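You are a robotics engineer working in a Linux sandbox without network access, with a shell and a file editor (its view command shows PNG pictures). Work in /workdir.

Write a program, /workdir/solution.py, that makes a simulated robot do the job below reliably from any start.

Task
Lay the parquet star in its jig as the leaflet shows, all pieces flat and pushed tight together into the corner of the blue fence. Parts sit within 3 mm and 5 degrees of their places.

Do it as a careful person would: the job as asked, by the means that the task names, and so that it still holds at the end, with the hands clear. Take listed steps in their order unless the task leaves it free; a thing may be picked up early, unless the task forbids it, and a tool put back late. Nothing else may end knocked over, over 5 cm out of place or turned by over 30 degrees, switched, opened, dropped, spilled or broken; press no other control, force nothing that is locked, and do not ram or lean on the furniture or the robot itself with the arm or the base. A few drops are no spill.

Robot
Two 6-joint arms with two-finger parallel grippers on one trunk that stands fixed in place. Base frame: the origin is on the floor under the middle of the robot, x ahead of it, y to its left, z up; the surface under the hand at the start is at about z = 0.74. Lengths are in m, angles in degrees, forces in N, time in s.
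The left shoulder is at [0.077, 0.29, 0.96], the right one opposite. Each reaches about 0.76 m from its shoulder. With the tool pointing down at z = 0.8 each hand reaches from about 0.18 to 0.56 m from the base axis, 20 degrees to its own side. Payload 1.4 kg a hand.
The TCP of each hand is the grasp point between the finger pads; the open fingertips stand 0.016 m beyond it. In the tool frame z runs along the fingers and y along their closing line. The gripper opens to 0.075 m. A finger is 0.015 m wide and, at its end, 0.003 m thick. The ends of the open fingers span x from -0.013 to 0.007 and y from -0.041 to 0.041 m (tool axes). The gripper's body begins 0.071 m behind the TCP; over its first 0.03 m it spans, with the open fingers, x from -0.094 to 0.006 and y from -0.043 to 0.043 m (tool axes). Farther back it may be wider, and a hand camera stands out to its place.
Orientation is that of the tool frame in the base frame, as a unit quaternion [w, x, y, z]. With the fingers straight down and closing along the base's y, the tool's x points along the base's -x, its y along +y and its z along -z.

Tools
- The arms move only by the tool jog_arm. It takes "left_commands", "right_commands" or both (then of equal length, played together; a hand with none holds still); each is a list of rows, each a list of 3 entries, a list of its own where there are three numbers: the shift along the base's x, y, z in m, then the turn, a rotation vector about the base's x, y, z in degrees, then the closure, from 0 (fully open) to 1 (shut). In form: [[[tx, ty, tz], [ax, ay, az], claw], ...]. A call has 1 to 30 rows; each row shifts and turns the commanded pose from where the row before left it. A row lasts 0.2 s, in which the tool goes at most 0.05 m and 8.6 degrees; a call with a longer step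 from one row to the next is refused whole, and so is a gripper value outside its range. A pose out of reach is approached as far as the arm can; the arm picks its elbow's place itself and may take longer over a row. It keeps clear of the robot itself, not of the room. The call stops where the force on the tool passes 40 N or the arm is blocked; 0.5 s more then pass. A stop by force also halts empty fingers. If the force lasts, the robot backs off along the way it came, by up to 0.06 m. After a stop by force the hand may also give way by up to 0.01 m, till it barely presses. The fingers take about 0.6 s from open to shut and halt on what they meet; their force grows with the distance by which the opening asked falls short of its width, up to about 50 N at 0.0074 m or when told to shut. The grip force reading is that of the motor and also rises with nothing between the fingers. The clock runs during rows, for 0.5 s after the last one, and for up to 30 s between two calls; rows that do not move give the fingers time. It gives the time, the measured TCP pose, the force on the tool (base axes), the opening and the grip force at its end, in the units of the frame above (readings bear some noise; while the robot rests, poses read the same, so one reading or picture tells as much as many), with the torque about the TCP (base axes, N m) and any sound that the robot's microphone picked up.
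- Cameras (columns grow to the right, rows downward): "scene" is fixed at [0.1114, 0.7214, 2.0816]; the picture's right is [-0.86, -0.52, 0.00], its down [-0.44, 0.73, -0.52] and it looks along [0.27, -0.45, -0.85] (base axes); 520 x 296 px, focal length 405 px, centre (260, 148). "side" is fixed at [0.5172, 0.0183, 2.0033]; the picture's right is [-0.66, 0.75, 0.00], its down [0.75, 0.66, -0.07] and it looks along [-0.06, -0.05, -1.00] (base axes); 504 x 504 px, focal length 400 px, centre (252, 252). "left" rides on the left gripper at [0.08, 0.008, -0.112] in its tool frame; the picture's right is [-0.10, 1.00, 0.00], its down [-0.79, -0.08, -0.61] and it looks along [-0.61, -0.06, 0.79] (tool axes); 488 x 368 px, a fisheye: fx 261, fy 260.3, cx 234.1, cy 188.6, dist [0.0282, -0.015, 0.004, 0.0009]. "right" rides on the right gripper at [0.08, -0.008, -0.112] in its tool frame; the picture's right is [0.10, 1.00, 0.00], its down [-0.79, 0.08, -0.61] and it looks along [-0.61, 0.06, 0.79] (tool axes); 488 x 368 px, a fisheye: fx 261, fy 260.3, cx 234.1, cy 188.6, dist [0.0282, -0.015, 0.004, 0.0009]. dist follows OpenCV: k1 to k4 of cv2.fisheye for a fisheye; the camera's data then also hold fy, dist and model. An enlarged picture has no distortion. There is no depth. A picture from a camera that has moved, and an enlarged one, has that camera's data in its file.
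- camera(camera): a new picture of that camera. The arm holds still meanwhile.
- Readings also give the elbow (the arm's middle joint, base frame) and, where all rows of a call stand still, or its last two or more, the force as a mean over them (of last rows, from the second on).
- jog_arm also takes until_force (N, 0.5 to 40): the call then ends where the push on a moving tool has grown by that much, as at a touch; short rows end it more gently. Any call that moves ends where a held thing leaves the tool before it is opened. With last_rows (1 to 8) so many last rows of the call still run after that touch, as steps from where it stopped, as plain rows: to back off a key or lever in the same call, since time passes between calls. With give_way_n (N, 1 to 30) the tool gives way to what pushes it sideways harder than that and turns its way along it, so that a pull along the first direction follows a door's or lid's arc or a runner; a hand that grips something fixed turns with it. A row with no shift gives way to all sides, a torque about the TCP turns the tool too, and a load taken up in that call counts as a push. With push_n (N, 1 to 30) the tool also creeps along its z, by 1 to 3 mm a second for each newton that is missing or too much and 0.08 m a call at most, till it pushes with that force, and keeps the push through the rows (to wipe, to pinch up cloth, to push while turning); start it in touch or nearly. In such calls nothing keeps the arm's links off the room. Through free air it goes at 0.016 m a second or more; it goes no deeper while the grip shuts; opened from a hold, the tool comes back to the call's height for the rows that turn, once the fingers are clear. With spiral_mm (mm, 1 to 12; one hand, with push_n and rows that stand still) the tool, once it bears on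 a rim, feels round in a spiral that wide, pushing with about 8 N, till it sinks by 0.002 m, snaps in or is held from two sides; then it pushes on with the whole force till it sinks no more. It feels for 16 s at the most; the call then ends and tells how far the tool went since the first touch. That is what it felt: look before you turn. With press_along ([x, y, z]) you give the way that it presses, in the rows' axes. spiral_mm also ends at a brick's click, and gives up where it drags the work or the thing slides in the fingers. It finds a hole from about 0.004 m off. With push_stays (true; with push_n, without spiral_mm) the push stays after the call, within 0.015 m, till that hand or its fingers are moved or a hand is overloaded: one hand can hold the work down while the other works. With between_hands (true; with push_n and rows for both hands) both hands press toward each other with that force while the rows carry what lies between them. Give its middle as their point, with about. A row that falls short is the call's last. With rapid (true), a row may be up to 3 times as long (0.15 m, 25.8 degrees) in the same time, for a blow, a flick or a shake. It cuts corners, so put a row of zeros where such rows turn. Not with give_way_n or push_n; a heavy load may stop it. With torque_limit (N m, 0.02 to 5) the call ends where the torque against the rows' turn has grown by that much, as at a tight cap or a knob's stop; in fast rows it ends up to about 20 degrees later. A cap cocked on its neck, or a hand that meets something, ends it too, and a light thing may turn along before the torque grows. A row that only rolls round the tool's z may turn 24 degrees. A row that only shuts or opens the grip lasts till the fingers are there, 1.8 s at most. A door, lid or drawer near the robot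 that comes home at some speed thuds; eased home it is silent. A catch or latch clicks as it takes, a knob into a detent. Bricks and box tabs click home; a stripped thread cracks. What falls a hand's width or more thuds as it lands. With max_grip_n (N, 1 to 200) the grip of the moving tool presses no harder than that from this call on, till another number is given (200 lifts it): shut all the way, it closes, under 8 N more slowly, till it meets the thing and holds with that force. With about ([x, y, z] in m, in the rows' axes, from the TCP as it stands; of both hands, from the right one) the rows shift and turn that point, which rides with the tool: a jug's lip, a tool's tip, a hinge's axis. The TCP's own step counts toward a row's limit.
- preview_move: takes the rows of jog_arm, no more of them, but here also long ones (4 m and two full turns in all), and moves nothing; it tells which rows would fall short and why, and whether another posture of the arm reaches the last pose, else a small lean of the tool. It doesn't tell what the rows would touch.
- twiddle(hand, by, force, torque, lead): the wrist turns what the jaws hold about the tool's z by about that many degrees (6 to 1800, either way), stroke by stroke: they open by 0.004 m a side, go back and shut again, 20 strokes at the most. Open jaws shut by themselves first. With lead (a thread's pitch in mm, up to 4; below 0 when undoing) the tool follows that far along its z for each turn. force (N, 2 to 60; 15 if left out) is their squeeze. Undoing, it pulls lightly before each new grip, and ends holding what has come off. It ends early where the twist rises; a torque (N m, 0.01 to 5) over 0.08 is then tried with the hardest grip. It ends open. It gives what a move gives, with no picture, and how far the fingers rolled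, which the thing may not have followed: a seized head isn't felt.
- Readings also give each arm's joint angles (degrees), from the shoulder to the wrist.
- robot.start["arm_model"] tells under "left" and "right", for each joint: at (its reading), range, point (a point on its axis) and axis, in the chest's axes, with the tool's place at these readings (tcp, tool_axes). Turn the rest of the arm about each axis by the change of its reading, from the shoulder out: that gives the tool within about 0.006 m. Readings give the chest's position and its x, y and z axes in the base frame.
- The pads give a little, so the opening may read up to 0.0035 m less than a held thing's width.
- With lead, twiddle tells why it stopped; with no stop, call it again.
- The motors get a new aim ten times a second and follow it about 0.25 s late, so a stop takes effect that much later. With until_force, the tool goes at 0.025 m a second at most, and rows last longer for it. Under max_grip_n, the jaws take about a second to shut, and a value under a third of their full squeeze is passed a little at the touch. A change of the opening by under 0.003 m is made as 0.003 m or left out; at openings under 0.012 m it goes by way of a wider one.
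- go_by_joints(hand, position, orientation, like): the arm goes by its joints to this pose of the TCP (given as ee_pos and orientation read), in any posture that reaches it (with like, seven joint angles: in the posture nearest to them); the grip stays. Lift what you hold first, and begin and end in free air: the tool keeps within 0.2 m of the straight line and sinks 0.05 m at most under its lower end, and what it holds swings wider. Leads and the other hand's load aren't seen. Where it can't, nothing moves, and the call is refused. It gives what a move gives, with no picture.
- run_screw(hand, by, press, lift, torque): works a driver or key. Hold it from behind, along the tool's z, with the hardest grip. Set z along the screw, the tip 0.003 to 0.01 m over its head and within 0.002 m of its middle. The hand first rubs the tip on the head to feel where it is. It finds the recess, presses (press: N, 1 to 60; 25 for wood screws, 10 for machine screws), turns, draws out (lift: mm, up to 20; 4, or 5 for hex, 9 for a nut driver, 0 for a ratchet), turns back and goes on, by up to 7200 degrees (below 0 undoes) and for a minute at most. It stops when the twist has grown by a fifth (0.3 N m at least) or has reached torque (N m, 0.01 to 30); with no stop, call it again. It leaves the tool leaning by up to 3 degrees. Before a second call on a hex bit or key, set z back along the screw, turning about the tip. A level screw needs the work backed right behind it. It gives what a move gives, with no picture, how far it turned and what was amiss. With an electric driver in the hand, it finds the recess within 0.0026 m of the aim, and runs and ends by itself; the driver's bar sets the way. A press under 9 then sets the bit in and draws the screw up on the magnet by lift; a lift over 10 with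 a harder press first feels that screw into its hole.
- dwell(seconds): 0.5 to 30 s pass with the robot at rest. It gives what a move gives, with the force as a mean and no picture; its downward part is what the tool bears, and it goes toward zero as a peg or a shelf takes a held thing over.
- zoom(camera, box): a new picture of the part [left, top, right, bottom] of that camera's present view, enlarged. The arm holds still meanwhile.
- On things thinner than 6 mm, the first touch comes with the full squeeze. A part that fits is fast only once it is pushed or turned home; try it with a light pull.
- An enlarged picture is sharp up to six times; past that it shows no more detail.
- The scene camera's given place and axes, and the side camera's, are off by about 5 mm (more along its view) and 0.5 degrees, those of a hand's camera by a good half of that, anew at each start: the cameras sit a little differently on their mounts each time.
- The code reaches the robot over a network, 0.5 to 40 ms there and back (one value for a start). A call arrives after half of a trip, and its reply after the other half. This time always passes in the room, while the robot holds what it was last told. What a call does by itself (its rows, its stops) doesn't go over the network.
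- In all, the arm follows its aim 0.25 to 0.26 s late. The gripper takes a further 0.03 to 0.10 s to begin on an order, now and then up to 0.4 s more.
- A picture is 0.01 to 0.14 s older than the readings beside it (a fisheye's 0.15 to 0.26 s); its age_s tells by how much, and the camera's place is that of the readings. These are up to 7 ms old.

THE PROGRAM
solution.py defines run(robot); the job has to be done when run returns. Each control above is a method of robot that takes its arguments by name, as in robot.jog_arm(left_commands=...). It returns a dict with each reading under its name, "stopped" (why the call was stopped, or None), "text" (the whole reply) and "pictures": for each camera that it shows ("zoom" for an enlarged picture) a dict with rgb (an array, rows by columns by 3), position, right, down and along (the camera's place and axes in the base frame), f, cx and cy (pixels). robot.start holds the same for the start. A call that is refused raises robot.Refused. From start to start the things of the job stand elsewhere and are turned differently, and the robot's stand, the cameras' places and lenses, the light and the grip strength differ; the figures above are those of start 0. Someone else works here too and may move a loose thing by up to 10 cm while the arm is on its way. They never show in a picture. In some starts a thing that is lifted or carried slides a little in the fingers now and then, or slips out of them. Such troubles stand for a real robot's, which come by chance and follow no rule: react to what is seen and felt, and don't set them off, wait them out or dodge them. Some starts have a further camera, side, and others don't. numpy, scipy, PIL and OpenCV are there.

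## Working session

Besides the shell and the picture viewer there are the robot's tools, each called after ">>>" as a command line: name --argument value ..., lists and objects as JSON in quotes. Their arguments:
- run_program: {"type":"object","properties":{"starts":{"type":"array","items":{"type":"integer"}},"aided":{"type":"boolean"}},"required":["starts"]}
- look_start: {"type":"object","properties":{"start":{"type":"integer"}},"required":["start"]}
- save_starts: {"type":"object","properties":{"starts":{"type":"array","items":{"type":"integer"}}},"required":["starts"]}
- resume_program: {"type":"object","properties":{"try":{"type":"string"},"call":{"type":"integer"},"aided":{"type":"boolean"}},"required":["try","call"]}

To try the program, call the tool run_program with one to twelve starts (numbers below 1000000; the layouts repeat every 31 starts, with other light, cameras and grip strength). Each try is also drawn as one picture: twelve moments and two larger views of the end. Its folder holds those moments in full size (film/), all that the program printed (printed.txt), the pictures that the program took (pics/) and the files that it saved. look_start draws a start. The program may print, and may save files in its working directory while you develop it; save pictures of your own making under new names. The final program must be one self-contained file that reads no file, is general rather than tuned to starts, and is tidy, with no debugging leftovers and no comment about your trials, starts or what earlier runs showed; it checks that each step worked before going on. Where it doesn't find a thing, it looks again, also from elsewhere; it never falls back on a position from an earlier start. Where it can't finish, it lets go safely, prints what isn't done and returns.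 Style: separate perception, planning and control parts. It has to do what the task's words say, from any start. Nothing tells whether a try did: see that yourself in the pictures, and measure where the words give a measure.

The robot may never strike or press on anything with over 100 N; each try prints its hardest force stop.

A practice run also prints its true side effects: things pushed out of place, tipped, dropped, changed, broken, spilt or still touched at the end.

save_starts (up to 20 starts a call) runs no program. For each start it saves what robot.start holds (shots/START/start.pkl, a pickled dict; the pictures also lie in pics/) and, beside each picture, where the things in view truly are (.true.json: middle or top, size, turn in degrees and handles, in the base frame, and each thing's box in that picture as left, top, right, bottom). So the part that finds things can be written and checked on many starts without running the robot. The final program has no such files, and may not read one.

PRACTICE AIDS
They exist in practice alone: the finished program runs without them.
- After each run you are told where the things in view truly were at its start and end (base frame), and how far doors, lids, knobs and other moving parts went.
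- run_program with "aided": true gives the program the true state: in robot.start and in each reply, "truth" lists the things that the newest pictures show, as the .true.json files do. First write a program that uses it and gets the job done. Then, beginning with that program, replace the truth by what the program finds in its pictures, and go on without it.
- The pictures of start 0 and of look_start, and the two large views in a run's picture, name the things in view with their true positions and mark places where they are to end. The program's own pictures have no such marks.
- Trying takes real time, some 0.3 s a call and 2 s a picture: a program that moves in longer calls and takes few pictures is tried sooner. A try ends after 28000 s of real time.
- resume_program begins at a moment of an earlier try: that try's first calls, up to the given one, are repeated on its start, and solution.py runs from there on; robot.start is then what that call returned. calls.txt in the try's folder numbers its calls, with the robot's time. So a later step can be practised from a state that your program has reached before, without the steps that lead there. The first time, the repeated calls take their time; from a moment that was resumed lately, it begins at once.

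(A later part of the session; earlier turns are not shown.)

```bash
cd /workdir; cat src/c_vision.py; grep -n "FINGER" src/b_robot.py src/a_geometry.py
```

```text
from b_robot import *

# ======================================================================================
# Perception: pictures, finding shapes in them, fitting their edges
# ======================================================================================

FAINT_EDGE = 0.08
PLAN_PIXEL = 2 * MM
SHADE = 0.35
MOST_REMAP_ROWS = 32000


def hidden(points, eye, planes):
    """Which points lie behind one of the convex solids given by planes (solid, plane, 4)."""
    if not len(planes):
        return np.zeros(len(points), bool)
    at_point = planes[..., :3] @ points.T + planes[..., 3:] + 0.3 * MM
    change = (planes[..., :3] @ eye + planes[..., 3] + 0.3 * MM)[..., None] - at_point
    crossing = -at_point / np.where(change == 0, 1e-12, change)
    enters = np.where(change < 0, crossing, 0).max(1)
    leaves = np.where(change < 0, 1, crossing).min(1)
    return (np.maximum(enters, 0) < np.minimum(leaves, 1)).any(0)


def likeness(colours, colour, shade=0.0):
    """How much colours look like a wood or paint, from 0 to 1. Light and sheen change brightness
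    and saturation more than hue."""
    saturation = length(colour[1:])
    red, yellow = direction(bearing(colour[1:]))
    spreads = np.array([[0.4], [0.11 + 0.2 * saturation], [0.13 + 0.05 * saturation]])
    measure = np.float32([(1, 0, 0), (0, red, yellow), (0, -yellow, red)] / spreads)
    off = colours - colour
    off[..., 0] -= np.clip(off[..., 0], -shade, 0)
    return 1 / (1 + ((off @ measure.T) ** 2).sum(-1) ** 2 / 4)


class View:
    """A picture with its lens. `camera` is where it was taken from, as far as that is known."""

    def __init__(self, picture):
        left, _, right = np.linalg.svd(np.stack([picture["right"], picture["down"], picture["along"]], 1))
        self.reported = self.camera = frame(picture["position"], left @ right)
        self.focal = np.array([picture["f"], picture.get("fy", picture["f"])])
        self.centre = np.array([picture["cx"], picture["cy"]]) - 0.5
        self.fisheye = picture["dist"] if picture.get("model") == "fisheye" else None
        self.size = np.array(picture["rgb"].shape[1::-1])
        red, green, blue = cv2.split(np.log(picture["rgb"].astype(np.float32) + 12))
        colours = np.dstack([(red + green + blue) / 3, 2.5 * (red - green), red + green - 2 * blue])
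        self.colours = cv2.GaussianBlur(colours, (0, 0), 0.7)
        self.blockers = np.zeros((0, 6, 4))

    def pixels(self, local):
        """Pixel positions of points given in the camera's frame."""
        if self.fisheye is None:
            return local[..., :2] / np.maximum(local[..., 2:], 1e-4) * self.focal + self.centre
        off_axis = length(local[..., :2]) + 1e-12
        angle = np.arctan2(off_axis, local[..., 2])
        radius = angle * np.polyval([*self.fisheye[::-1], 1], np.minimum(angle, 1.5) ** 2)
        return local[..., :2] * (radius / off_axis)[..., None] * self.focal + self.centre

    def local(self, points):
        return apply(inverse(self.camera), points)

    def sample(self, pixels):
        grid = pixels.astype(np.float32).reshape(len(pixels), -1, 2)
        values = [cv2.remap(self.colours, part, None, cv2.INTER_LINEAR, borderMode=cv2.BORDER_REPLICATE)
                  for part in np.array_split(grid, 1 + len(grid) // MOST_REMAP_ROWS)]
        return np.concatenate(values).reshape(pixels.shape[:-1] + (3,))

    def shows(self, local, solids=()):
        """Which points of the camera's frame are in the picture and not behind a solid."""
        pixels = self.pixels(local)
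        seen = ((pixels > 4) & (pixels < self.size - 5)).all(-1) & (local[:, 2] > 0.45 * length(local))
        seen[seen] = ~hidden(local[seen], np.zeros(3), np.concatenate([self.blockers, *solids]))
        return seen

    def nearest_edges(self, pixels, across, reach):
        """For each pixel the offset of the likeliest edge along `across`, and that edge's strength."""
        offsets = np.arange(-reach - 1.5, reach + 1.6, 0.5)
        sideways = across[:, None, None, ::-1] * (1, -1) * np.array([-1.5, 0, 1.5])[:, None]
        profile = self.sample(pixels[:, None, None] + offsets[:, None, None] * across[:, None, None] + sideways).mean(2)
        step, offsets = length(profile[:, 4:] - profile[:, :-4]), offsets[3:-3]
        before, here, after = step[:, :-2], step[:, 1:-1], step[:, 2:]
        merit = ((here >= before) & (here > after)) * np.sqrt(here) * np.exp(-(offsets / reach) ** 2)
        best = np.arange(len(step)), merit.argmax(1)
        shift = (before - after)[best] / np.minimum((before - 2 * here + after)[best], -1e-6) / 4
        return offsets[best[1]] + np.clip(shift, -0.5, 0.5), here[best] * (merit[best] > 0)


class PlanView:
    """A rectangle of a view as seen from above at one height, in which flat tops are searched."""

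    def __init__(self, view, low, high, height):
        self.origin, self.height, self.eye = np.asarray(low, float), height, view.camera[:3, 3]
        axes = [np.arange(a, b, PLAN_PIXEL) for a, b in zip(low, high)]
        self.grid = np.stack(np.meshgrid(*axes, indexing="ij"), -1)
        local = view.local(raised(self.grid, height))
        coarse = local[1::3, 1::3]
        seen = view.shows(coarse.reshape(-1, 3)).reshape(coarse.shape[:2])
        self.seen = cv2.resize(seen.astype(np.float32), local.shape[1::-1]) > 0.8
        self.colours = cv2.GaussianBlur(view.sample(view.pixels(local)), (0, 0), 0.6)
        down, right = np.gradient(self.colours, axis=(0, 1))
        xx, xy, yy = (down * down).sum(2), (down * right).sum(2), (right * right).sum(2)
        grain = np.dstack([xx - yy, 2 * xy]) * (self.seen / (xx + yy + FAINT_EDGE**2))[..., None]
        self.grain = cv2.GaussianBlur(grain, (0, 0), 0.8).reshape(-1, 2)

    def best_poses(self, shape, allowed, yaws, handicap=None):
        """Poses apart from each other, with the origin on an allowed pixel, at which a shape's top
        fits; the best comes first. handicap(poses) is taken off their scores."""
        width = self.seen.shape[1]
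        colour = np.where(self.seen, likeness(self.colours, shape.colour), 0.45).ravel()
        places = np.flatnonzero(allowed)[:, None]
        scores = []
        for yaw in yaws:
            rim, core = (np.rint(rotated(points, yaw) / PLAN_PIXEL).astype(int) @ (width, 1)
                         for points in (shape.rim, shape.core))
            wanted = direction(2 * (shape.rim_bearings + yaw)) * shape.rim_weights[:, None] / shape.rim_weights.sum()
            wanted = wanted.astype(np.float32).ravel()
            edges = self.grain.take(places + rim, 0, mode="clip").reshape(len(places), -1) @ wanted
            scores.append(edges + 0.6 * colour.take(places + core, mode="clip").mean(1))
        scores = np.array(scores)
        poses = np.c_[self.grid.reshape(-1, 2)[places[:, 0]], np.asarray(yaws)[scores.argmax(0)]]
        scores = scores.max(0) - (handicap(poses) if handicap else 0)
        while scores.max() > 0.55:
            pose = poses[scores.argmax()]
            yield pose
            same = outside(poses[:, :2], placed(shape.outline, pose)) < 0
            same &= abs(wrap(poses[:, 2] - pose[2], np.pi)) < 20 * DEG
            scores[same | (length(poses[:, :2] - pose[:2]) < 8 * MM)] = 0

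    def shadow(self, points):
        """Where points at any height show in the plan."""
        eye, height = self.eye[:2], self.eye[2]
        return eye + (points[..., :2] - eye) * (height - self.height) / (height - points[..., 2:])

    def index(self, points):
        """The numbers of the pixels at these points of the plan."""
        pixels = np.clip((points - self.origin) / PLAN_PIXEL + 0.5, 0, np.array(self.seen.shape) - 1).astype(int)
        return pixels[..., 0] * self.seen.shape[1] + pixels[..., 1]

    def silhouette(self, outline, low, high):
        """Which pixels a prism covers."""
        corners = (self.shadow(np.vstack([raised(outline, low), raised(outline, high)])) - self.origin) / PLAN_PIXEL
        hull = cv2.convexHull(np.int32(corners[:, ::-1] + 0.5))
        return cv2.fillConvexPoly(np.zeros(self.seen.shape, np.uint8), hull, 1) > 0

    def likely_places(self, shape, free, most=1500):
        """The free pixels whose surroundings look most like the middle of such a piece."""
        colour = likeness(self.colours, shape.colour) * (self.seen & free)
        inner = cv2.GaussianBlur(colour, (0, 0), 3)
        merit = (inner > 0.45) * (inner - 0.6 * cv2.blur(colour, (27, 27)))
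        merit[::2, ::2] = merit[1::2, 1::2] = 0
        return merit > max(0.1, np.partition(merit.ravel(), -most)[-most])


@dataclass
class Edges:
    """Points on the edges of several bodies, each in the frame of the body that owns it."""
    points: np.ndarray
    tangents: np.ndarray
    weights: np.ndarray
    owners: np.ndarray

    @classmethod
    def visible(cls, view, shapes, frames, solids=()):
        """The edges that a view shows of shapes at these frames of the camera."""
        solids = [*solids, *(shape.planes @ inverse(at) for shape, at in zip(shapes, frames))]
        parts = [(s.edge_points, s.edge_tangents, s.edge_weights, np.full(len(s.edge_points), i))
                 for i, s in enumerate(shapes)]
        edges = cls(*map(np.concatenate, zip(*parts)))
        return edges.select(view.shows(edges.moved(frames)[0], solids))

    def select(self, which):
        return Edges(self.points[which], self.tangents[which], self.weights[which], self.owners[which])

    def moved(self, frames):
        frames = np.asarray(frames)[self.owners]
        rotation = frames[:, :3, :3]
        return (np.einsum("nij,nj->ni", rotation, self.points) + frames[:, :3, 3],
                np.einsum("nij,nj->ni", rotation, self.tangents))

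    def drawn(self, view, frames):
        """The points in the camera's frame, their pixels, and the edges' normals in the picture."""
        local, tangents = self.moved(frames)
        pixels = view.pixels(local)
        run = view.pixels(local + 1e-4 * tangents) - pixels
        return local, pixels, run[:, ::-1] * (1, -1) / (length(run)[:, None] + 1e-12)

    def support(self, view, frames):
        """For each point, how clearly the picture has an edge right there, from 0 to 1."""
        local, pixels, across = self.drawn(view, frames)
        offset, strength = view.nearest_edges(pixels, across, 2)
        slack = 0.9 + 0.4 * MM * view.focal[0] / length(local)
        return strength**2 / (strength**2 + FAINT_EDGE**2) / (1 + (offset / slack) ** 4)

    def rate(self, view, frames):
        """The mean support of one body's edges at each of many frames."""
        count = len(self.points)
        copies = self.select(np.tile(np.arange(count), len(frames)))
        copies.owners = np.repeat(np.arange(len(frames)), count)
        return copies.support(view, frames).reshape(len(frames), count) @ self.weights / self.weights.sum()


def fit_edges(view, edges, model, mean, covariance, reaches, start=None, guide=None):
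    """Updates a Gaussian estimate of parameters so that modelled edges meet those of the picture.

    model(parameters) gives the bodies' frames in the camera's frame, also for a stack of
    parameter vectors. Each round looks for edges within its reach in pixels. With `guide`, the
    edges are drawn to these frames instead.
    """
    state = (mean if start is None else start).copy()
    prior = np.linalg.inv(covariance)
    for reach in reaches:
        frames = model(state)
        local, pixels, across = edges.drawn(view, frames)
        if guide is None:
            offset, strength = view.nearest_edges(pixels, across, reach)
        else:
            offset, strength = ((edges.drawn(view, guide)[1] - pixels) * across).sum(1), 1.0
        slope = np.stack([((view.pixels(local + 1e-6 * e) - pixels) * across).sum(1) for e in np.eye(3)], 1) / 1e-6
        moves = (model(state + 1e-6 * np.eye(len(state))) - frames) @ inverse(frames) / 1e-6
        twists = moves[:, :, [0, 1, 2, 2, 0, 1], [3, 3, 3, 1, 2, 0]].transpose(1, 2, 0)
        jacobian = np.einsum("ni,nik->nk", np.c_[slope, np.cross(local, slope)], twists[edges.owners])
        noise = np.hypot(0.4, 0.2 * MM * view.focal[0] / length(local)) * max(1, reach / 4)
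        trust = edges.weights * strength**2 / (strength**2 + FAINT_EDGE**2) / noise**2
        step = np.zeros(len(state))
        for width in (6, 3, 2, 1.5, 1.5):
            weights = trust / (1 + ((offset - jacobian @ step) / (width * noise)) ** 2) ** 2
            information = prior + jacobian.T @ (jacobian * weights[:, None])
            step = np.linalg.solve(information, jacobian.T @ (weights * offset) + prior @ (mean - state))
        state += step
    return state, np.linalg.inv(information)


def refine_pose(view, shape, pose, level, solids, tilt=np.eye(4)):
    """Fits a lying shape to the picture's edges near pose."""
    def model(state):
        return (inverse(view.camera) @ lying(state, level) @ tilt)[..., None, :, :]

    edges = Edges.visible(view, [shape], model(pose), solids)
    if len(edges.points) < 12:
        return pose
    return fit_edges(view, edges, model, pose, np.diag([5 * MM, 5 * MM, 6 * DEG]) ** 2, (4, 3))[0]


def slide_strip(view, pose, level, solids, reach):
    """Shifts a strip along its length to where its ends show best; gives how well they do."""
    edges = Edges.visible(view, [STRIP], [inverse(view.camera) @ lying(pose, level)], solids)
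    ends = edges.select(abs(edges.tangents[:, 1]) > 0.5)
    if len(ends.points) < 4:
        return pose, 0.0
    poses = compose(pose, np.outer(np.arange(-reach, reach, 1.5 * MM), (1, 0, 0)))
    rates = ends.rate(view, inverse(view.camera) @ lying(poses, level))
    return poses[rates.argmax()], rates.max()


def fit_piece(view, shape, pose, level, solids):
    """Like refine_pose, but a strip may also lie farther along or the other way round."""
    pose = refine_pose(view, shape, pose, level, solids)
    if shape is not STRIP:
        return pose
    fits = [slide_strip(view, pose + flip * HALF_TURN, level, solids, 45 * MM) for flip in (0, 1)]
    pose, _ = max(fits, key=lambda fit: fit[1])
    return refine_pose(view, shape, pose, level, solids)


def appraise(view, shape, local, solids):
    """The share of a shape's top that is in view, and how well the picture bears it out there."""
    core = apply(local, raised(shape.core, shape.height))
    seen = view.shows(core, solids)
    edges = Edges.visible(view, [shape], [local], solids)
    if seen.sum() < 3 or len(edges.points) < 10:
        return 0.0, 0.0
    support = edges.support(view, [local])
    outline = np.average(support, weights=edges.weights)
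    return seen.mean(), outline * np.sqrt(likeness(view.sample(view.pixels(core[seen])), shape.colour).mean())
src/b_robot.py:22:FINGER = np.array([(16, -6.5, 6, 2.3), (-11, -27, 6, 7.1), (-50, -58, 6, 24), (-70, -94, 6, 28)]) * MM
src/b_robot.py:24:FINGER_OUTLINE = [np.array(line) * MM for line in ([(5.5, 2.5, 14), (5.5, 7.1, -11), (5.5, 16, -32)],
src/b_robot.py:121:    corners = np.array([[(back, 0, z), (front, 0, z), (front, thick, z), (back, FINGER[0, 3], z)]
src/b_robot.py:122:                        for z, back, front, thick in FINGER])
src/b_robot.py:152:    for side, (near, far) in itertools.product((1, -1), zip(FINGER[:2], FINGER[[1, 3]])):
```

```bash
cd /workdir; cat src/g_control.py
```

```text
from f_plan import *

# ======================================================================================
# Control: moving an arm, gripping, putting down and pushing
# ======================================================================================

ROWS_PER_CALL = 30
# The most that a row may shift, turn and straighten the arm. If a nearly straight arm bends fast,
# its fingertips stray far from their readings.
ROW_LIMITS = np.array([49 * MM, 8.5, 0.05])
# A tool that stops short by a little is sent on by as much; one that stays this far up rests on something.
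SLIGHT_LAG, MOST_MADE_UP, BLOCKED = 3 * MM, 4 * MM, 6 * MM
SMALLEST_ZOOM = 100
AIMING_HEIGHT = 60 * MM


class Arm:
    """Moves one arm so that its tool truly follows postures, as far as the world knows its errors."""

    def __init__(self, robot, world, hand):
        self.robot, self.world, self.hand = robot, world, hand
        self.take(robot.start)
        self.aim, self.asked, self.load = self.reading, self.opening, None
        self.posture, self.aim_known = self.present_posture(), True

    def take(self, reply):
        self.reading, self.opening = read_tool(reply, self.hand), reply[self.hand + "_gripper_width"]

    @property
    def tool(self):
        return self.world.tool(self.hand, self.reading)

    @property
    def lag(self):
        """How far the fingertips are from where they were sent."""
        return fingertips(self.tool) - self.posture[:3]

    def present_posture(self):
        return upright_posture(self.tool)

    def play(self, postures, rest=1):
        """Sends the tool through postures, a row each, and tells whether it got to the end."""
        closure, rows = float(np.clip(1 - self.asked / MAX_OPENING, 0, 1)), []
        if len(postures):
            self.posture = postures[-1]
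            for aim in forward(self.hand, within_limits(self.world.joints_for(self.hand, tool_frame(postures)))):
                shift, spin = aim[:3, 3] - self.aim[:3, 3], rotation_vector(aim[:3, :3] @ self.aim[:3, :3].T) / DEG
                bending = abs(straightness(self.hand, aim) - straightness(self.hand, self.aim))
                parts = 1 + int(max((length(shift), length(spin), bending) / ROW_LIMITS))
                rows += [[(shift / parts).tolist(), (spin / parts).tolist(), closure]] * parts
                self.aim = aim
        rows += [[[0, 0, 0], [0, 0, 0], closure]] * rest
        for first in range(0, len(rows), ROWS_PER_CALL):
            reply = self.robot.jog_arm(**{self.hand + "_commands": rows[first:first + ROWS_PER_CALL]})
            self.take(reply)
            if reply["stopped"]:
                self.recover()
                return False
        return True

    def recover(self):
        """After a stop the robot aims at where the tool has come to rest."""
        self.take(self.robot.dwell(seconds=1))
        self.aim, self.posture, self.aim_known = self.reading, self.present_posture(), False

    def straight(self, goal, stride=9 * MM, rest=1):
        return self.play(line(self.posture, goal, stride), rest)

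    def travel(self, goal, opening=None):
        """Rises clear of the pieces and goes to a posture in free air."""
        top = cruising(self.posture, self.load)
        rise = line(self.posture, top, 12 * MM) if top[2] > self.posture[2] + MM else np.zeros((0, 6))
        if opening is not None and abs(opening - self.asked) > MM:
            if len(rise) and not self.play(rise, 0):
                return False
            rise, self.asked = rise[:0], opening
        if not self.play(np.vstack([rise, route(self.world, self.hand, top, goal, self.load)]), 2):
            return False
        astray = length(self.reading[:3, 3] - self.aim[:3, 3])
        if astray > (9 * MM if self.aim_known else 3 * MM):
            self.aim = self.reading
            self.straight(self.posture, rest=2)
        self.aim_known = True
        return True

    def lower(self, goal):
        """Comes down to a posture and tells whether nothing was in the way.

        Empty fingers have to get there closely, so what the joints' friction holds them back by is made up for.
        """
        free, highest = self.straight(goal), goal[2] + BLOCKED
        if free and not self.load and length(self.lag) > SLIGHT_LAG and self.lag[2] < BLOCKED + MOST_MADE_UP / 2:
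            free, highest = self.straight(shifted(goal, -np.clip(self.lag, -MOST_MADE_UP, MOST_MADE_UP))), highest - MM
        free = free and fingertips(self.tool)[2] < highest
        if not free:
            self.world.mishaps.append(goal)
        return free

    def set_opening(self, opening):
        self.asked = opening
        self.play([])

    def look(self, calibrate=False):
        view = View(self.robot.camera(camera=self.hand)["pictures"][self.hand])
        if calibrate:
            self.world.calibrate_mount(self.hand, view, self.opening)
        self.world.observe(self.hand, view, self.reading, self.opening, self.load)
        return view

    def enlarge(self, view, points):
        """Looks again at the part of the present view that holds these points."""
        pixels = view.pixels(view.local(points))
        low = np.clip(pixels.min(0) - 10, 0, view.size - SMALLEST_ZOOM)
        high = np.clip(pixels.max(0) + 10, low + SMALLEST_ZOOM, view.size)
        reply = self.robot.zoom(camera=self.hand, box=np.r_[low, high].astype(int).tolist())
        enlarged = View(reply["pictures"]["zoom"])
        self.world.observe(self.hand, enlarged, self.reading, self.opening)
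        return enlarged

    def grip(self, piece):
        """Shuts the fingers and tells whether they met anything; their opening shows which way up a strip is."""
        self.set_opening(0)
        met = self.opening > THICKNESS / 2
        if met and piece.shape is STRIP:
            piece.on_edge = bool(self.opening < (THICKNESS + BORDER) / 2 - MM)
        return met

    def holds(self, shape):
        return -5 * MM < self.opening - GRIP_WIDTH[shape] < 2.5 * MM

    def take_aim(self, plan, height=0.0):
        """Looks from above where a plan begins, and gives its posture for where the piece then seems to lie."""
        planned_at = plan.piece.pose
        if not self.travel(shifted(cruising(plan.posture), (0, 0, height)), plan.opening):
            return None
        self.look()
        return shifted(plan.posture, (plan.piece.pose - planned_at)[:2])

    def pick(self, plan):
        """Grips a piece; if that fails, the fingers are open again.

        A triangle shoots away unless its apex meets the narrow pad, so the hand takes aim at it first.
        """
        at = plan.posture
        if plan.piece.shape is TRIANGLE:
            at = self.take_aim(plan, AIMING_HEIGHT * max(np.sin(at[4]), 0))
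        if at is None or not (self.travel(cruising(at), plan.opening) and self.lower(at)):
            return False
        planned = tool_frame(at)
        slip = (inverse(self.tool) @ planned)[:3, 3] * (1, 0, 1)
        if not (self.grip(plan.piece) and self.holds(plan.piece.shape)):
            self.world.mishaps.append(at)
            self.set_opening(plan.opening)
            return False
        self.load = Load(plan.piece, frame(slip) @ inverse(planned) @ plan.piece.frame, at)
        plan.piece.present, plan.piece.in_hand = False, True
        return True

    def put_down(self, goal):
        """Lowers the load to a pose in the jig's frame, and tells whether it got there."""
        def there():
            pose = compose(self.world.jig.pose, goal)
            return holding(self.load, pose, self.world.level_at(pose[:2]))

        for _ in range(2):
            if not (self.travel(cruising(there(), self.load)) and self.holds(self.load.piece.shape)):
                return False
            self.look()
            if length(there()[:2] - self.posture[:2]) > 1.5 * MM:
                self.straight(cruising(there(), self.load))
            if self.lower(shifted(there(), (0, 0, -MM))):
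                return True
        return False

    def put_back(self):
        """Returns the load, if it is still there, to where it was taken."""
        if self.holds(self.load.piece.shape):
            self.travel(cruising(self.load.origin, self.load))
            self.lower(self.load.origin)
        if not self.holds(self.load.piece.shape):
            self.load.piece.on_edge = None
        self.let_go(2 * UNSURE)

    def let_go(self, spread):
        """Opens the fingers a little and notes that the load lies under them."""
        load, self.load = self.load, None
        self.world.put_by(self.hand, load.piece, flat_pose(self.tool @ load.grasp), spread)
        load.piece.sightings, load.piece.seen_to = 2, []
        self.set_opening(GRIP_WIDTH[load.piece.shape] + 2 * RELEASE)

    def push(self, plan):
        """Makes a push and draws back from the piece; tells whether the fingers got down to it."""
        if not (self.travel(cruising(plan.posture), plan.opening) and self.lower(plan.posture)):
            return False
        way = plan.stroke / max(length(plan.stroke), MM)
        if self.straight(shifted(plan.posture, plan.stroke), 6 * MM):
            back = min(4 * MM - min(self.lag[:2] @ way, 0), length(plan.stroke))
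            self.straight(shifted(self.posture, -back * way), rest=0)
        return True

    def drag(self, plan):
        """Draws a piece along by its top; the arm's give sets the force."""
        touch = self.take_aim(plan)
        if touch is None:
            return False
        self.world.mishaps.append(plan.posture)
        depth = np.interp(length(touch[:2] - shoulder(self.hand)[:2]), (0.4, 0.7), (5 * MM, 15 * MM))
        if not (self.straight(cruising(touch)) and self.straight(shifted(touch, (0, 0, -depth)))):
            return False
        return self.straight(shifted(self.posture, plan.stroke), 6 * MM)

    def rake(self, plan):
        """Like a push, but the fingers come from higher up and go back there."""
        if self.travel(shifted(plan.posture, RISE), 0) and self.lower(plan.posture):
            self.straight(shifted(plan.posture, plan.stroke), 6 * MM)
            self.world.mishaps.append(plan.posture)
        self.straight(shifted(self.posture, RISE))

    def rescue(self, plan, piece, stray):
        """Lifts a stray piece and lets it down elsewhere; gives the frame at which it was left."""
        at = stray.frame
        if self.travel(shifted(plan.posture, RISE), plan.opening) and self.lower(plan.posture):
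            self.world.mishaps.append(plan.posture)
            if self.grip(piece) and bool(piece.on_edge) == plan.rolls:
                self.load = Load(piece, inverse(self.tool) @ at, plan.posture)
                at = self.set_down(plan)
            else:
                self.set_opening(plan.opening)
        self.straight(shifted(self.posture, RISE))
        return at

    def set_down(self, plan):
        """Takes a rescued piece to its place and lets it go; gives its frame at that moment."""
        if self.straight(shifted(plan.posture, RISE / 2)) and self.travel(cruising(plan.goal, self.load)):
            self.lower(plan.goal)
        at, self.load.piece.on_edge, self.load = self.tool @ self.load.grasp, None, None
        self.set_opening(BORDER if plan.rolls else plan.opening)
        if plan.rolls:
            self.straight(retreated(self.posture), 6 * MM)
        return at
```

```bash
cd /workdir; sed -n 1,157p src/b_robot.py; sed -n 318,332p src/d_world.py
```

```text
from a_geometry import *

# ======================================================================================
# The robot's shape: arm kinematics and the gripper
# ======================================================================================

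HANDS = {"left": 1, "right": -1}
SHOULDER_OFFSET, UPPER_ARM, FOREARM, WRIST = 0.02, 0.264, 0.2523, 0.0739
ELBOW_STRAIGHT = 13.76 * DEG
WRIST_TO_TCP = np.array([0.044, 0, 0.1663])
JOINT_LOW = np.array([-120, -80, 30, -83, 8, -112]) * DEG
JOINT_HIGH = np.array([120, 110, 168, 83, 172, 112]) * DEG

# The robot keeps two balls (x, y, z, radius) that ride on each hand off its trunk, a box.
HAND_BALLS = np.array([(-41, 0, -72, 151), (125, 0, -118, 67)]) * MM
TRUNK_CORNER = np.array([0.1, 0.387, 0.81])
TIGHTEST_FOLD = 152 * DEG

MAX_OPENING = 75 * MM
TIP = 16 * MM
# A finger's sections from the tip back: z, x of its back, x of its camera side, thickness.
FINGER = np.array([(16, -6.5, 6, 2.3), (-11, -27, 6, 7.1), (-50, -58, 6, 24), (-70, -94, 6, 28)]) * MM
# The lines (x, y beyond the pad, z) along which the hand's camera sees a finger's outline.
FINGER_OUTLINE = [np.array(line) * MM for line in ([(5.5, 2.5, 14), (5.5, 7.1, -11), (5.5, 16, -32)],
                                                   [(-7.2, 0, 14), (-19.9, 0, -1), (-42.4, 0, -36)],
                                                   [(5.6, 0, 15), (5.6, 2, 15)])]
# Boxes (x0, x1, y0, y1, z0, z1) round the finger rail, the motor and the camera.
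GRIPPER_BOXES = np.array([(-94, 8, -52, 52, -88, -53), (-76, -12, -32, 32, -170, -88),
                          (74, 102, -22, 22, -136, -108)]) * MM


def shoulder(hand):
    return np.array([0.06, 0.3 * HANDS[hand], 0.96])


def forward(hand, joints):
    """The tool frames for these joint angles."""
    side = HANDS[hand]
    swing, lift, elbow, bend, sway, roll = np.moveaxis(joints, -1, 0)
    forearm, pitch = lift + elbow - ELBOW_STRAIGHT, lift + elbow + bend
    out = SHOULDER_OFFSET + UPPER_ARM * np.sin(lift) + FOREARM * np.sin(forearm) + WRIST * np.sin(pitch)
    up = UPPER_ARM * np.cos(lift) + FOREARM * np.cos(forearm) + WRIST * np.cos(pitch)
    wrist = shoulder(hand) + np.stack([out * np.cos(swing), -side * out * np.sin(swing), up], -1)
    rotation = turn(2, -side * swing) @ turn(1, pitch) @ turn(0, side * (np.pi / 2 - sway)) @ turn(2, -side * roll)
    return frame(wrist + rotation @ WRIST_TO_TCP, rotation)


def backward(hand, tools):
    """The joint angles for these tool frames, elbow up. Out of reach, the elbow is straight."""
    side = HANDS[hand]
    wrist = tools[..., :3, 3] - tools[..., :3, :3] @ WRIST_TO_TCP - shoulder(hand)
    azimuth = bearing(wrist)
    local = turn(2, -azimuth) @ tools[..., :3, :3]
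    pitch = np.arctan2(local[..., 0, 2], local[..., 2, 2]) % (2 * np.pi)
    local = turn(1, -pitch) @ local
    sway = np.arctan2(-local[..., 1, 2], local[..., 2, 2])
    roll = np.arctan2(-local[..., 0, 1], local[..., 0, 0])
    out = length(wrist[..., :2]) - SHOULDER_OFFSET - WRIST * np.sin(pitch)
    up = wrist[..., 2] - WRIST * np.cos(pitch)
    fold = np.arccos(np.clip((out**2 + up**2 - UPPER_ARM**2 - FOREARM**2) / (2 * UPPER_ARM * FOREARM), -1, 1))
    lift = np.arctan2(out, up) - np.arctan2(FOREARM * np.sin(fold), UPPER_ARM + FOREARM * np.cos(fold))
    elbow = fold + ELBOW_STRAIGHT
    return np.stack([-side * azimuth, lift, elbow, pitch - lift - elbow, np.pi / 2 - side * sway, -side * roll], -1)


def joint_room(joints):
    """The angle left to the nearest joint limit; negative if out of reach."""
    return np.minimum(joints - JOINT_LOW, JOINT_HIGH - joints).min(-1)


def arm_room(hand, joints):
    """Like joint_room, but the hand also has to stay off the trunk and its own shoulder."""
    balls = abs(apply(forward(hand, joints), HAND_BALLS[:, :3]))
    off_trunk = (length(np.maximum(balls - TRUNK_CORNER, 0)) - HAND_BALLS[:, 3]).min(-1)
    return np.min([joint_room(joints), off_trunk / FOREARM, TIGHTEST_FOLD + joints[..., 1] - joints[..., 2]], 0)


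def straightness(hand, tool):
    """A measure that grows ever faster as the arm comes straight."""
    return -np.log(max(backward(hand, tool)[2], JOINT_LOW[2]) - ELBOW_STRAIGHT)


def within_limits(joints):
    """The nearest joint angles in range; an arm that is too straight is drawn in along itself."""
    fold = np.maximum(JOINT_LOW[2] - joints[..., 2:3], 0)
    return np.clip(joints + fold * (0, -0.5, 1, -0.5, 0, 0), JOINT_LOW, JOINT_HIGH)


def posture(tip, heading, tilt=0.0, roll=0.0):
    """The fingertips are at tip and point down but for a tilt toward heading. At no roll the
    camera looks along the heading and the fingers close across it."""
    return np.stack(np.broadcast_arrays(*np.moveaxis(np.asarray(tip, float), -1, 0), heading, tilt, roll), -1)


def tool_frame(postures):
    rotation = turn(2, postures[..., 3]) @ turn(1, np.pi - postures[..., 4]) @ turn(2, postures[..., 5])
    return frame(postures[..., :3] - TIP * rotation[..., 2], rotation)


def upright_posture(tool):
    """A tool frame's posture, with no roll wherever the fingers close nearly level."""
    pointing = tool[:3, 2]
    heading = bearing(tool[:3, 1]) - np.pi / 2 if abs(tool[2, 1]) < 0.15 else bearing(pointing)
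    tilt = np.arctan2(pointing[:2] @ direction(heading), -pointing[2])
    rest = (turn(2, heading) @ turn(1, np.pi - tilt)).T @ tool[:3, :3]
    return posture(fingertips(tool), heading, tilt, bearing(rest[:, 0]))


def fingertips(tools):
    return tools[..., :3, 3] + TIP * tools[..., :3, 2]


def read_tool(reading, hand):
    w, *axis = reading[hand + "_orientation"]
    size = max(np.linalg.norm(axis), 1e-12)
    return frame(reading[hand + "_ee_pos"], cv2.Rodrigues(np.array(axis) / size * 2 * np.arctan2(size, w))[0])


def finger_corners(opening):
    """The corners of the fingers' sections in the tool frame, as (finger, section, corner, xyz)."""
    corners = np.array([[(back, 0, z), (front, 0, z), (front, thick, z), (back, FINGER[0, 3], z)]
                        for z, back, front, thick in FINGER])
    corners = corners + np.multiply.outer(opening, (0, 0.5, 0))[..., None, None, :]
    return np.stack([corners, corners * (1, -1, 1)], -4)


def finger_prints(postures, openings, level):
    """Quadrilaterals round what the fingers have below a level, and whether they have any."""
    tools = tool_frame(postures)[..., None, None, :, :]
    tips, roots = np.moveaxis(apply(tools, finger_corners(openings)[..., :2, :, :]), -3, 0)
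    share = np.clip((level - tips[..., 2:]) / np.maximum(roots[..., 2:] - tips[..., 2:], MM), 0, 1.6)
    points = np.concatenate([tips, tips + share * (roots - tips)], -2)
    ways = direction(postures[..., 3, None, None] + np.array([45, 135, 225, 315]) * DEG)
    extent = ways @ points[..., :2].swapaxes(-1, -2) - (points[..., None, :, 2] > level + 1e-6)
    corners = np.take_along_axis(points[..., :2], extent.argmax(-1)[..., None], -2)
    return corners + 0.1 * MM * ways, tips[..., 2].min(-1) < level


def box_points(x0, x1, y0, y1, z0, z1):
    sides = [np.linspace(a, b, 2 + int((b - a) / 0.025)) for a, b in ((x0, x1), (y0, y1), (z0, z1))]
    return np.array([p for p in itertools.product(*sides) if p[0] == x1 or p[1] in (y0, y1) or p[2] == z1])


BODY_POINTS = np.vstack([box_points(*part) for part in GRIPPER_BOXES])
HULL_POINTS = np.vstack([list(itertools.product(*part.reshape(3, 2))) for part in GRIPPER_BOXES]
                        + [finger_corners(MAX_OPENING)[:, 0].reshape(-1, 3)])


def gripper_planes(opening, margin=2 * MM):
    """Six planes round each part of the gripper that hides things from its camera."""
    parts = [prism_planes(box(-0.1, 0.012, -0.075, 0.075), -0.2, -0.062)]
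    for side, (near, far) in itertools.product((1, -1), zip(FINGER[:2], FINGER[[1, 3]])):
        slope = (far - near) / (far[0] - near[0])
        back, outer = near[1] - slope[1] * near[0], near[3] - slope[3] * near[0]
        parts.append([(0, 0, 1, -near[0]), (0, 0, -1, far[0]), (1, 0, 0, -near[2]), (0, -side, 0, opening / 2),
                      (-1, 0, slope[1], back), (0, side, -slope[3], -outer - opening / 2)])
    return np.array(parts, float) - (0, 0, 0, margin)
        parameters = self.state[self.arms[hand]]
        view.camera = self.camera(hand, joints, parameters)
        view.mount = self.mounts[hand] @ nudge(parameters[MOUNT])
        view.blockers = gripper_planes(opening) @ view.mount
        if load:
            grasp, load.score = self.find_held(view, load.piece.shape, load.grasp)
            load.grasp = grasp if load.score > FAIR_SCORE else load.grasp
            planes = (load.piece.shape.planes - (0, 0, 0, 3 * MM)) @ inverse(load.grasp) @ view.mount
            view.blockers = np.concatenate([view.blockers, planes])
        self.balance_colours(hand, view)
        if self.jig is None and not self.discover_jig(hand, view):
            return
        self.judge(hand, view, self.register(hand, view, joints))
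        self.drop_doubles()
        if not load:
```

```bash
cd /workdir; cat src/h_job.py
```

```text
from g_control import *

# ======================================================================================
# The job
# ======================================================================================

# Views of the table for the left hand, mirrored for the right: x, y, z, heading, tilt.
SURVEY = [(0.45, 0.17, 0.93, -20, 10), (0.52, 0.15, 0.91, -35, 18), (0.60, 0.34, 0.93, 0, 28),
          (0.50, 0.36, 0.93, 0, 10), (0.38, 0.18, 0.93, -10, 0), (0.38, 0.45, 0.93, 5, 0), (0.26, 0.36, 0.95, 0, 0)]
WIDER_SURVEY = [(0.26, 0.14, 0.93, -25, 0), (0.26, 0.56, 0.93, 25, 0), (0.40, 0.57, 0.91, 25, 10),
                (0.53, 0.52, 0.90, 20, 24), (0.63, 0.40, 0.88, -5, 35), (0.60, 0.20, 0.90, -20, 32),
                (0.50, 0.30, 0.90, -50, 15), (0.36, 0.02, 0.92, -30, 5)]
PARKED = (0.26, 0.42, 0.95, 0, 0)
# The error that a laid piece may keep, by the number of tries that did not lessen it.
ALLOWANCES = np.array([1.5, 1.8, 2.4, 2.4, 2.4, 2.4, 3, 3, 3, 4, 4, 4, 4, 6, 6, 6, 6, 12]) * MM
NEARLY_THERE = 25 * MM
STEPS_PER_SLOT, MOST_REVIEWS = 90, 5
# Where a lost piece is sought, and how clearly it has to show after each of these views.
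SEEK_OFFSETS, SEEK_REACH = 0.08 * np.array([(0, 0), (-1, 0), (0, 1), (1, 0), (0, -1)]), 0.14
SEEK_RATES = (1.5, 1.3, 1.2, 1.05, 0.8)
BOARD_QUARTERS = np.array(list(itertools.product((-0.22, -0.04), repeat=2)))


def sided(hand, view):
    x, y, z, heading, tilt = view
    return posture((x, y * HANDS[hand], z), heading * HANDS[hand] * DEG, tilt * DEG)


class Unfinished(Exception):
    """The job cannot be brought to its end."""


class Job:
    def __init__(self, robot):
        self.world = World(robot.start)
        self.arms = {hand: Arm(robot, self.world, hand) for hand in HANDS}
        self.arm = self.arms["right"]
        self.rng = np.random.default_rng(0)
        self.laid = {}
        self.setbacks = Counter()
        self.handled = None

    def use(self, hand):
        """Makes this the working arm, with the other out of its way."""
        if hand != self.arm.hand:
            self.park(self.arm)
            self.arm = self.arms[hand]
        return self.arm

    def park(self, arm):
        goal = sided(arm.hand, PARKED)
        if length(goal[:3] - arm.posture[:3]) > 0.1:
            arm.travel(goal)

    # ---- looking

    def all_found(self):
        return all(self.world.count(shape) >= PIECES_PER_SHAPE for shape in PIECE_SHAPES)

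    def survey(self):
        for hand in HANDS:
            arm = self.use(hand)
            for index, view in enumerate(SURVEY):
                arm.travel(sided(hand, view), MAX_OPENING)
                picture = arm.look(calibrate=index == 0)
                if self.world.jig and index < 4:
                    self.world.leaflet.watch(picture, self.world.jig)
        self.search_table(WIDER_SURVEY)
        if not self.world.jig:
            raise Unfinished("the jig was not found")
        self.world.note_area()

    def search_table(self, views):
        """Looks from more places, each time a little differently, till every piece is found."""
        for hand in sorted(HANDS, key=lambda hand: hand != self.arm.hand):
            for view in views:
                if self.all_found():
                    return
                self.use(hand).travel(sided(hand, view + self.rng.uniform(-1, 1, 5) * (0.015, 0.03, 0.01, 12, 2)))
                self.world.discover_faint(hand, self.arm.look())

    def inspect(self, hand, piece, near=None, shunned=()):
        """Looks at where a piece should be, from elsewhere if need be; tells whether it lies flat there."""
        tried, top = [], piece.top
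        for _ in range(3):
            view = self.look_at(hand, piece.top if piece.present else top, near, [*shunned, *tried])
            tried.append(self.arm.posture)
            if piece.seen_at < self.world.pictures:
                self.world.loosen(piece, UNSURE / 2)
            elif not self.world.surprised:
                break
        piece.present &= piece.seen_at > self.world.pictures - len(tried) and not piece.on_edge
        piece.propped = piece.present and self.lies_on_fence(piece, view)
        if piece.present and piece.score < CLEAR_SCORE and piece.on_edge is None:
            piece.present = self.lies_flat(piece, view)
        part_overlaps(self.world)
        return piece.present

    def look_again(self, hand, piece):
        """Measures a piece anew from elsewhere, when nothing can be done for it as it seems to lie."""
        self.world.loosen(piece, UNSURE / 8)
        self.inspect(hand, piece, shunned=[self.arms[hand].posture])

    def lies_flat(self, piece, view):
        """Checks a piece that does not show clearly, as it may lean or lie on others."""
        views, tried, top = [view], [], piece.top
        while not StraySearch(self.world, views, piece, top.mean(0)[:2], 30 * MM).best().flat:
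            if len(views) == 3:
                return False
            tried.append(self.arm.posture)
            views.append(self.look_at(self.arm.hand, top, shunned=tried))
        return True

    def lies_on_fence(self, piece, view):
        """Whether this view and one from elsewhere, both enlarged, show a strip with a tip on top of the fence."""
        def shows_it(whole):
            return self.world.seems_propped(self.arm.enlarge(whole, piece.top), piece)

        fences = [placed(fence, self.world.jig.pose) for fence in FENCES]
        if piece.shape is not STRIP or piece.level != BOARD or least_gap(piece.outline, fences) > 6 * MM:
            return False
        return shows_it(view) and shows_it(self.look_at(self.arm.hand, piece.top, shunned=[self.arm.posture]))

    def look_at(self, hand, corners, near=None, shunned=(), distance=0.19):
        arm = self.use(hand)
        arm.travel(viewpoint(self.world, hand, corners, arm.posture if near is None else near, shunned, distance))
        return arm.look()

    def nearest_hand(self, point):
        return min(HANDS, key=lambda hand: length(point[:2] - shoulder(hand)[:2]) - 0.08 * (hand == self.arm.hand))

    def seek(self, piece, shift=(0, 0)):
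        """Looks all round where a piece was last, or so far from there, and sees to it that it lies flat.

        Tells whether it turned up.
        """
        top, views = piece.top + (*shift, 0), []
        offsets = SEEK_OFFSETS + self.rng.normal(0, 0.015 * min(piece.searches, 2), SEEK_OFFSETS.shape)
        for offset, least_rate in zip(offsets, SEEK_RATES):
            corners = top + (*offset, 0)
            views.append(self.look_at(self.nearest_hand(corners.mean(0)), corners, distance=0.26))
            if piece.present:
                top = piece.top
                if piece.score > CLEAR_SCORE and not piece.on_edge or self.inspect(self.arm.hand, piece):
                    return True
            elif not self.world.is_missing(piece):
                return True
            stray = StraySearch(self.world, views, piece, top.mean(0)[:2], SEEK_REACH).best()
            if stray.rate > least_rate and self.see_to(piece, stray):
                return True
        piece.searches += 1
        return False

    def just_seen(self, hand, piece):
        """Whether this hand's last picture, taken close by, showed the piece."""
        return (hand == self.arm.hand and piece.seen_at == self.world.pictures
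                and length(self.arm.posture[:2] - piece.pose[:2]) < 0.12)

    def checked(self, planner):
        """A plan that is made, or made anew, after a close look with the hand that is to act."""
        plan = planner(tuple(HANDS), None)
        if plan is None or self.just_seen(plan.hand, plan.piece):
            return plan, plan is None
        if not self.inspect(plan.hand, plan.piece, plan.posture):
            return None, False
        return planner((plan.hand,), plan.piece), False

    # ---- acting

    def carry(self, plan):
        """Carries a piece and tells whether it was put down where planned."""
        arm, piece, self.handled = self.use(plan.hand), plan.piece, plan.piece
        if not arm.pick(plan):
            self.world.loosen(piece, UNSURE / 2)
            self.inspect(plan.hand, piece)
            return False
        done = arm.put_down(plan.goal)
        if done:
            arm.let_go(UNSURE / 4)
        else:
            arm.put_back()
        return self.inspect(plan.hand, piece) and done

    def push(self, plan):
        arm, self.handled = self.use(plan.hand), plan.piece
        pushed = arm.drag(plan) if plan.drag else arm.push(plan)
        for piece, pose in plan.outcome.items():
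            way = misfit(piece.shape, pose, piece.pose)
            if pushed:
                self.world.state[piece.index] = pose
            slack = (1.5 * MM if piece is plan.piece else 0.3 * MM) + 0.25 * way
            self.world.loosen(piece, slack * np.array([1, 1, 1.5 / piece.shape.radius]))
        self.inspect(plan.hand, plan.piece)

    def see_to(self, piece, stray):
        """Looks at a stray piece from two sides, then rakes or lifts it unless it lies flat.

        Tells whether it was there and anything could be done.
        """
        plan = None if stray.flat else plan_remedy(self.world, piece, stray, self.rng)
        hand, corners = plan.hand if plan else self.nearest_hand(stray.middle), apply(stray.frame, piece.shape.corners)
        corners[:, 2] = corners[:, 2].max()
        views = [self.look_at(hand, corners, plan and plan.posture)]
        views.append(self.look_at(hand, corners, shunned=[self.arm.posture]))
        stray = StraySearch(self.world, views, piece, stray.middle[:2], 40 * MM).best()
        if stray.rate < SEEK_RATES[-1]:
            return False
        self.world.put_by(hand, piece, flat_pose(stray.frame), UNSURE / 4)
        if stray.flat and self.inspect(hand, piece):
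            return True
        piece.present = False
        plan = plan_remedy(self.world, piece, stray, self.rng, [hand])
        if plan is None:
            return False
        piece.seen_to.append(piece.outline)
        if isinstance(plan, Rake):
            self.arm.rake(plan)
            pose, piece.on_edge = np.r_[stray.middle[:2] + 0.8 * plan.stroke, piece.pose[2]], None
        else:
            pose = flat_pose(self.arm.rescue(plan, piece, stray) @ frame(MIDDLE))
        self.world.put(piece, pose)
        piece.present, piece.searches, self.handled = False, 0, piece
        return True

    # ---- the pattern

    def target(self, slot):
        """A slot's pose in the jig's frame for now."""
        if slot.leeway:
            later = SLOTS[SLOTS.index(slot) + 2]
            if later not in self.laid or self.error(later) > 3 * MM:
                return slot.pose - (slot.leeway, 0, 0)
        return slot.pose

    def error(self, slot):
        piece = self.laid[slot]
        offset = misfit(slot.shape, relative(self.world.jig.pose, piece.pose), self.target(slot))
        return offset + FENCE_HEIGHT * piece.propped

    def tolerance(self, slot):
        return 1.0 if self.target(slot) is slot.pose else 3.0

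    def loose_pieces(self):
        return [piece for piece in self.world.pieces if piece.present and piece not in self.laid.values()]

    def in_the_way(self, slot, margin):
        """The loose pieces that lie on the board within a margin of a slot."""
        outline = placed(slot.shape.outline, compose(self.world.jig.pose, slot.pose))
        return [piece for piece in self.loose_pieces() if piece.level == BOARD and gap(piece.outline, outline) < margin]

    def fetch(self, pieces):
        """Pushes one of these pieces toward where it can be gripped."""
        def lack(piece):
            others = [other.outline for other in self.world.pieces if other.present and other is not piece]
            return grip_lack(piece.shape, piece.pose, np.array(others), 0) + 10 * MM * self.setbacks[piece]

        def planner(hands, _):
            return plan_fetch(self.world, piece, margin, self.rng, hands) if piece.present else None

        piece = min(pieces, key=lack)
        self.setbacks[piece] += 1
        margin = min(10 + 4 * self.setbacks[piece], 30) * MM
        plan, hopeless = self.checked(planner)
        if plan:
            self.push(plan)
        elif hopeless and piece.present:
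            self.look_again(self.nearest_hand(piece.pose), piece)

    def clearance(self, piece):
        """The room that the fingers need beside a piece; less will do for one that is hard to get at."""
        return 2.5 * MM if self.setbacks[piece] < 5 else MM

    def move(self, pieces, target):
        """Takes one step toward having one of these pieces at target, or off the board with none.

        Gives the piece once it has been put down there.
        """
        def planner(hands, chosen):
            plans = [plan_carry(self.world, piece, target, self.rng, hands, self.clearance(piece))
                     for piece in ([chosen] if chosen else pieces)]
            return min(filter(None, plans), key=lambda plan: plan.cost + self.setbacks[plan.piece] / 2, default=None)

        plan, hopeless = self.checked(planner)
        if hopeless:
            self.fetch(pieces)
        elif plan and self.carry(plan):
            return plan.piece if plan.final else None
        elif plan:
            self.setbacks[plan.piece] += 1
        return None

    def search_everywhere(self, slot):
        """Searches the whole table for a piece that this slot lacks, then where it was lost and round the board."""
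        self.setbacks[slot.shape] += 1
        if self.setbacks[slot.shape] > 5:
            raise Unfinished(f"a {slot.shape.name} is nowhere to be seen")
        self.search_table(SURVEY + WIDER_SURVEY)
        for piece in self.world.pieces:
            if piece.shape is slot.shape and self.world.is_missing(piece):
                piece.seen_to.clear()
                for shift in [(0, 0), *(placed(BOARD_QUARTERS, self.world.jig.pose) - piece.pose[:2])]:
                    if self.seek(piece, shift):
                        return

    def take_stock(self, slots):
        """Forgets laid pieces that have left the board, and counts those as laid that lie nearly at these slots."""
        self.laid = {slot: piece for slot, piece in self.laid.items() if piece.level == BOARD}
        for slot in slots:
            place = compose(self.world.jig.pose, slot.pose)
            for piece in self.in_the_way(slot, NEARLY_THERE):
                if piece.shape is slot.shape and misfit(slot.shape, piece.pose, place) < NEARLY_THERE:
                    self.laid.setdefault(slot, piece)

    def fill(self, slot):
        """Takes one step toward having a piece at this slot."""
        kin = [piece for piece in self.loose_pieces() if piece.shape is slot.shape]
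        in_the_way = self.in_the_way(slot, 45 * MM)
        if not kin:
            self.search_everywhere(slot)
        elif any(piece not in kin for piece in in_the_way) or len(in_the_way) > 1:
            self.move(in_the_way, None)
        elif piece := self.move(in_the_way or kin, self.target(slot)):
            self.laid[slot] = piece

    def lay_anew(self, slot):
        """Tries to lift a piece that pushing does not seat, and to put it down again."""
        piece = self.laid.pop(slot)
        for _ in range(3):
            if piece.present and self.move([piece], self.target(slot)):
                self.laid[slot] = piece
                return

    def excess(self, slot):
        """A laid piece's error as a share of what it may keep."""
        return self.error(slot) / self.tolerance(slot) / ALLOWANCES[min(self.setbacks[slot], len(ALLOWANCES) - 1)]

    def tighten(self):
        """Takes one step toward having the laid pieces in their places; tells whether any was left."""
        def planner(hands, _):
            targets = {piece: (compose(self.world.jig.pose, self.target(slot)), 0.6 * MM * self.tolerance(slot) ** 1.5)
                       for slot, piece in self.laid.items() if piece.present}
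            return plan_seating(self.world, targets, self.rng, hands)

        worst = max(self.laid, key=self.excess)
        if self.excess(worst) < 1:
            return False
        if self.laid[worst].propped:
            self.lay_anew(worst)
            return True
        errors = {slot: self.error(slot) for slot in self.laid}
        plan, hopeless = self.checked(planner)
        if plan and not plan.piece.propped:
            self.push(plan)
        elif hopeless:
            self.look_again(self.arm.hand, self.laid[worst])
        progress = max(error - self.error(slot) for slot, error in errors.items() if error > errors[worst] / 2)
        if progress < 0.6 * MM + errors[worst] / 10:
            self.setbacks[worst] += 1
            if self.setbacks[worst] % 4 == 0 and self.excess(worst) > 1:
                self.lay_anew(worst)
        return True

    def account_for_all(self):
        """Takes one step toward knowing where every piece lies; tells whether any was left.

        The piece that was handled last comes first, since it may hide others.
        """
        missing = [piece for piece in self.world.pieces if not piece.present and (
            piece in self.laid.values() or self.world.is_missing(piece) and not piece.searches)]
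        if not missing:
            return False
        piece = self.handled if self.handled in missing else missing[0]
        if piece in self.laid.values():
            piece.present = piece is not self.handled
            if not (piece.present and self.inspect(self.arm.hand, piece)):
                self.laid = {slot: other for slot, other in self.laid.items() if other is not piece}
        else:
            self.seek(piece)
        return True

    def complete(self, slots):
        """Works till these slots are filled and tight."""
        for _ in range(STEPS_PER_SLOT):
            if self.account_for_all():
                continue
            self.take_stock(slots)
            empty = [slot for slot in slots if slot not in self.laid]
            intruders = [piece for slot in self.laid for piece in self.in_the_way(slot, -4 * MM)]
            if intruders:
                self.move(intruders, None)
            elif empty:
                self.fill(empty[0])
            elif not self.tighten():
                return
        raise Unfinished(f"piece {len(slots)} of {len(SLOTS)} ({slots[-1].shape.name}) could not be laid")

    def review(self):
        """Looks over the whole star anew: at the two strips that came last, and closely at each corner."""
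        for piece in self.laid.values():
            self.world.loosen(piece, UNSURE / 10)
        for slot in SLOTS[-2:] + [slot for slot in SLOTS if slot.shape is SQUARE]:
            hand, piece = "left" if slot.pose[1] > -0.6 * PANEL else "right", self.laid[slot]
            if slot.shape is STRIP:
                self.inspect(hand, piece)
            else:
                corner = raised(inset(piece.outline, -BORDER), BOARD + THICKNESS)
                view = self.look_at(hand, corner, distance=0.22)
                self.arm.enlarge(view, corner)
        part_overlaps(self.world)

    def do(self):
        """Lays the pieces in their order, then reviews the star till nothing needs putting right."""
        self.survey()
        for count in range(1, len(SLOTS) + 1):
            self.complete(SLOTS[:count])
        for reviews in range(MOST_REVIEWS):
            self.review()
            self.setbacks, self.handled = Counter(dict.fromkeys(SLOTS, reviews)), None
            self.complete(SLOTS)
            if self.handled is None:
                return

    def undone(self):
        """The pieces that are not in their places, by their numbers in the order of laying."""
        return [f"{number} ({slot.shape.name})" for number, slot in enumerate(SLOTS, 1)
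                if slot not in self.laid or self.error(slot) > 3 * MM]

    def withdraw(self):
        """Puts back what is still held and takes the hands out of the way."""
        self.arm.recover()
        if self.arm.load:
            self.arm.put_back()
        self.park(self.arm)


def run(robot):
    job = Job(robot)
    try:
        job.do()
    except Exception as trouble:
        print(f"Stopped: {trouble}.")
    undone = job.undone()
    print(f"Not in place: pieces {', '.join(undone)}." if undone else "The parquet star is laid.")
    try:
        job.withdraw()
    except robot.Refused as refusal:
        print(f"The hand could not be taken away: {refusal}")
```

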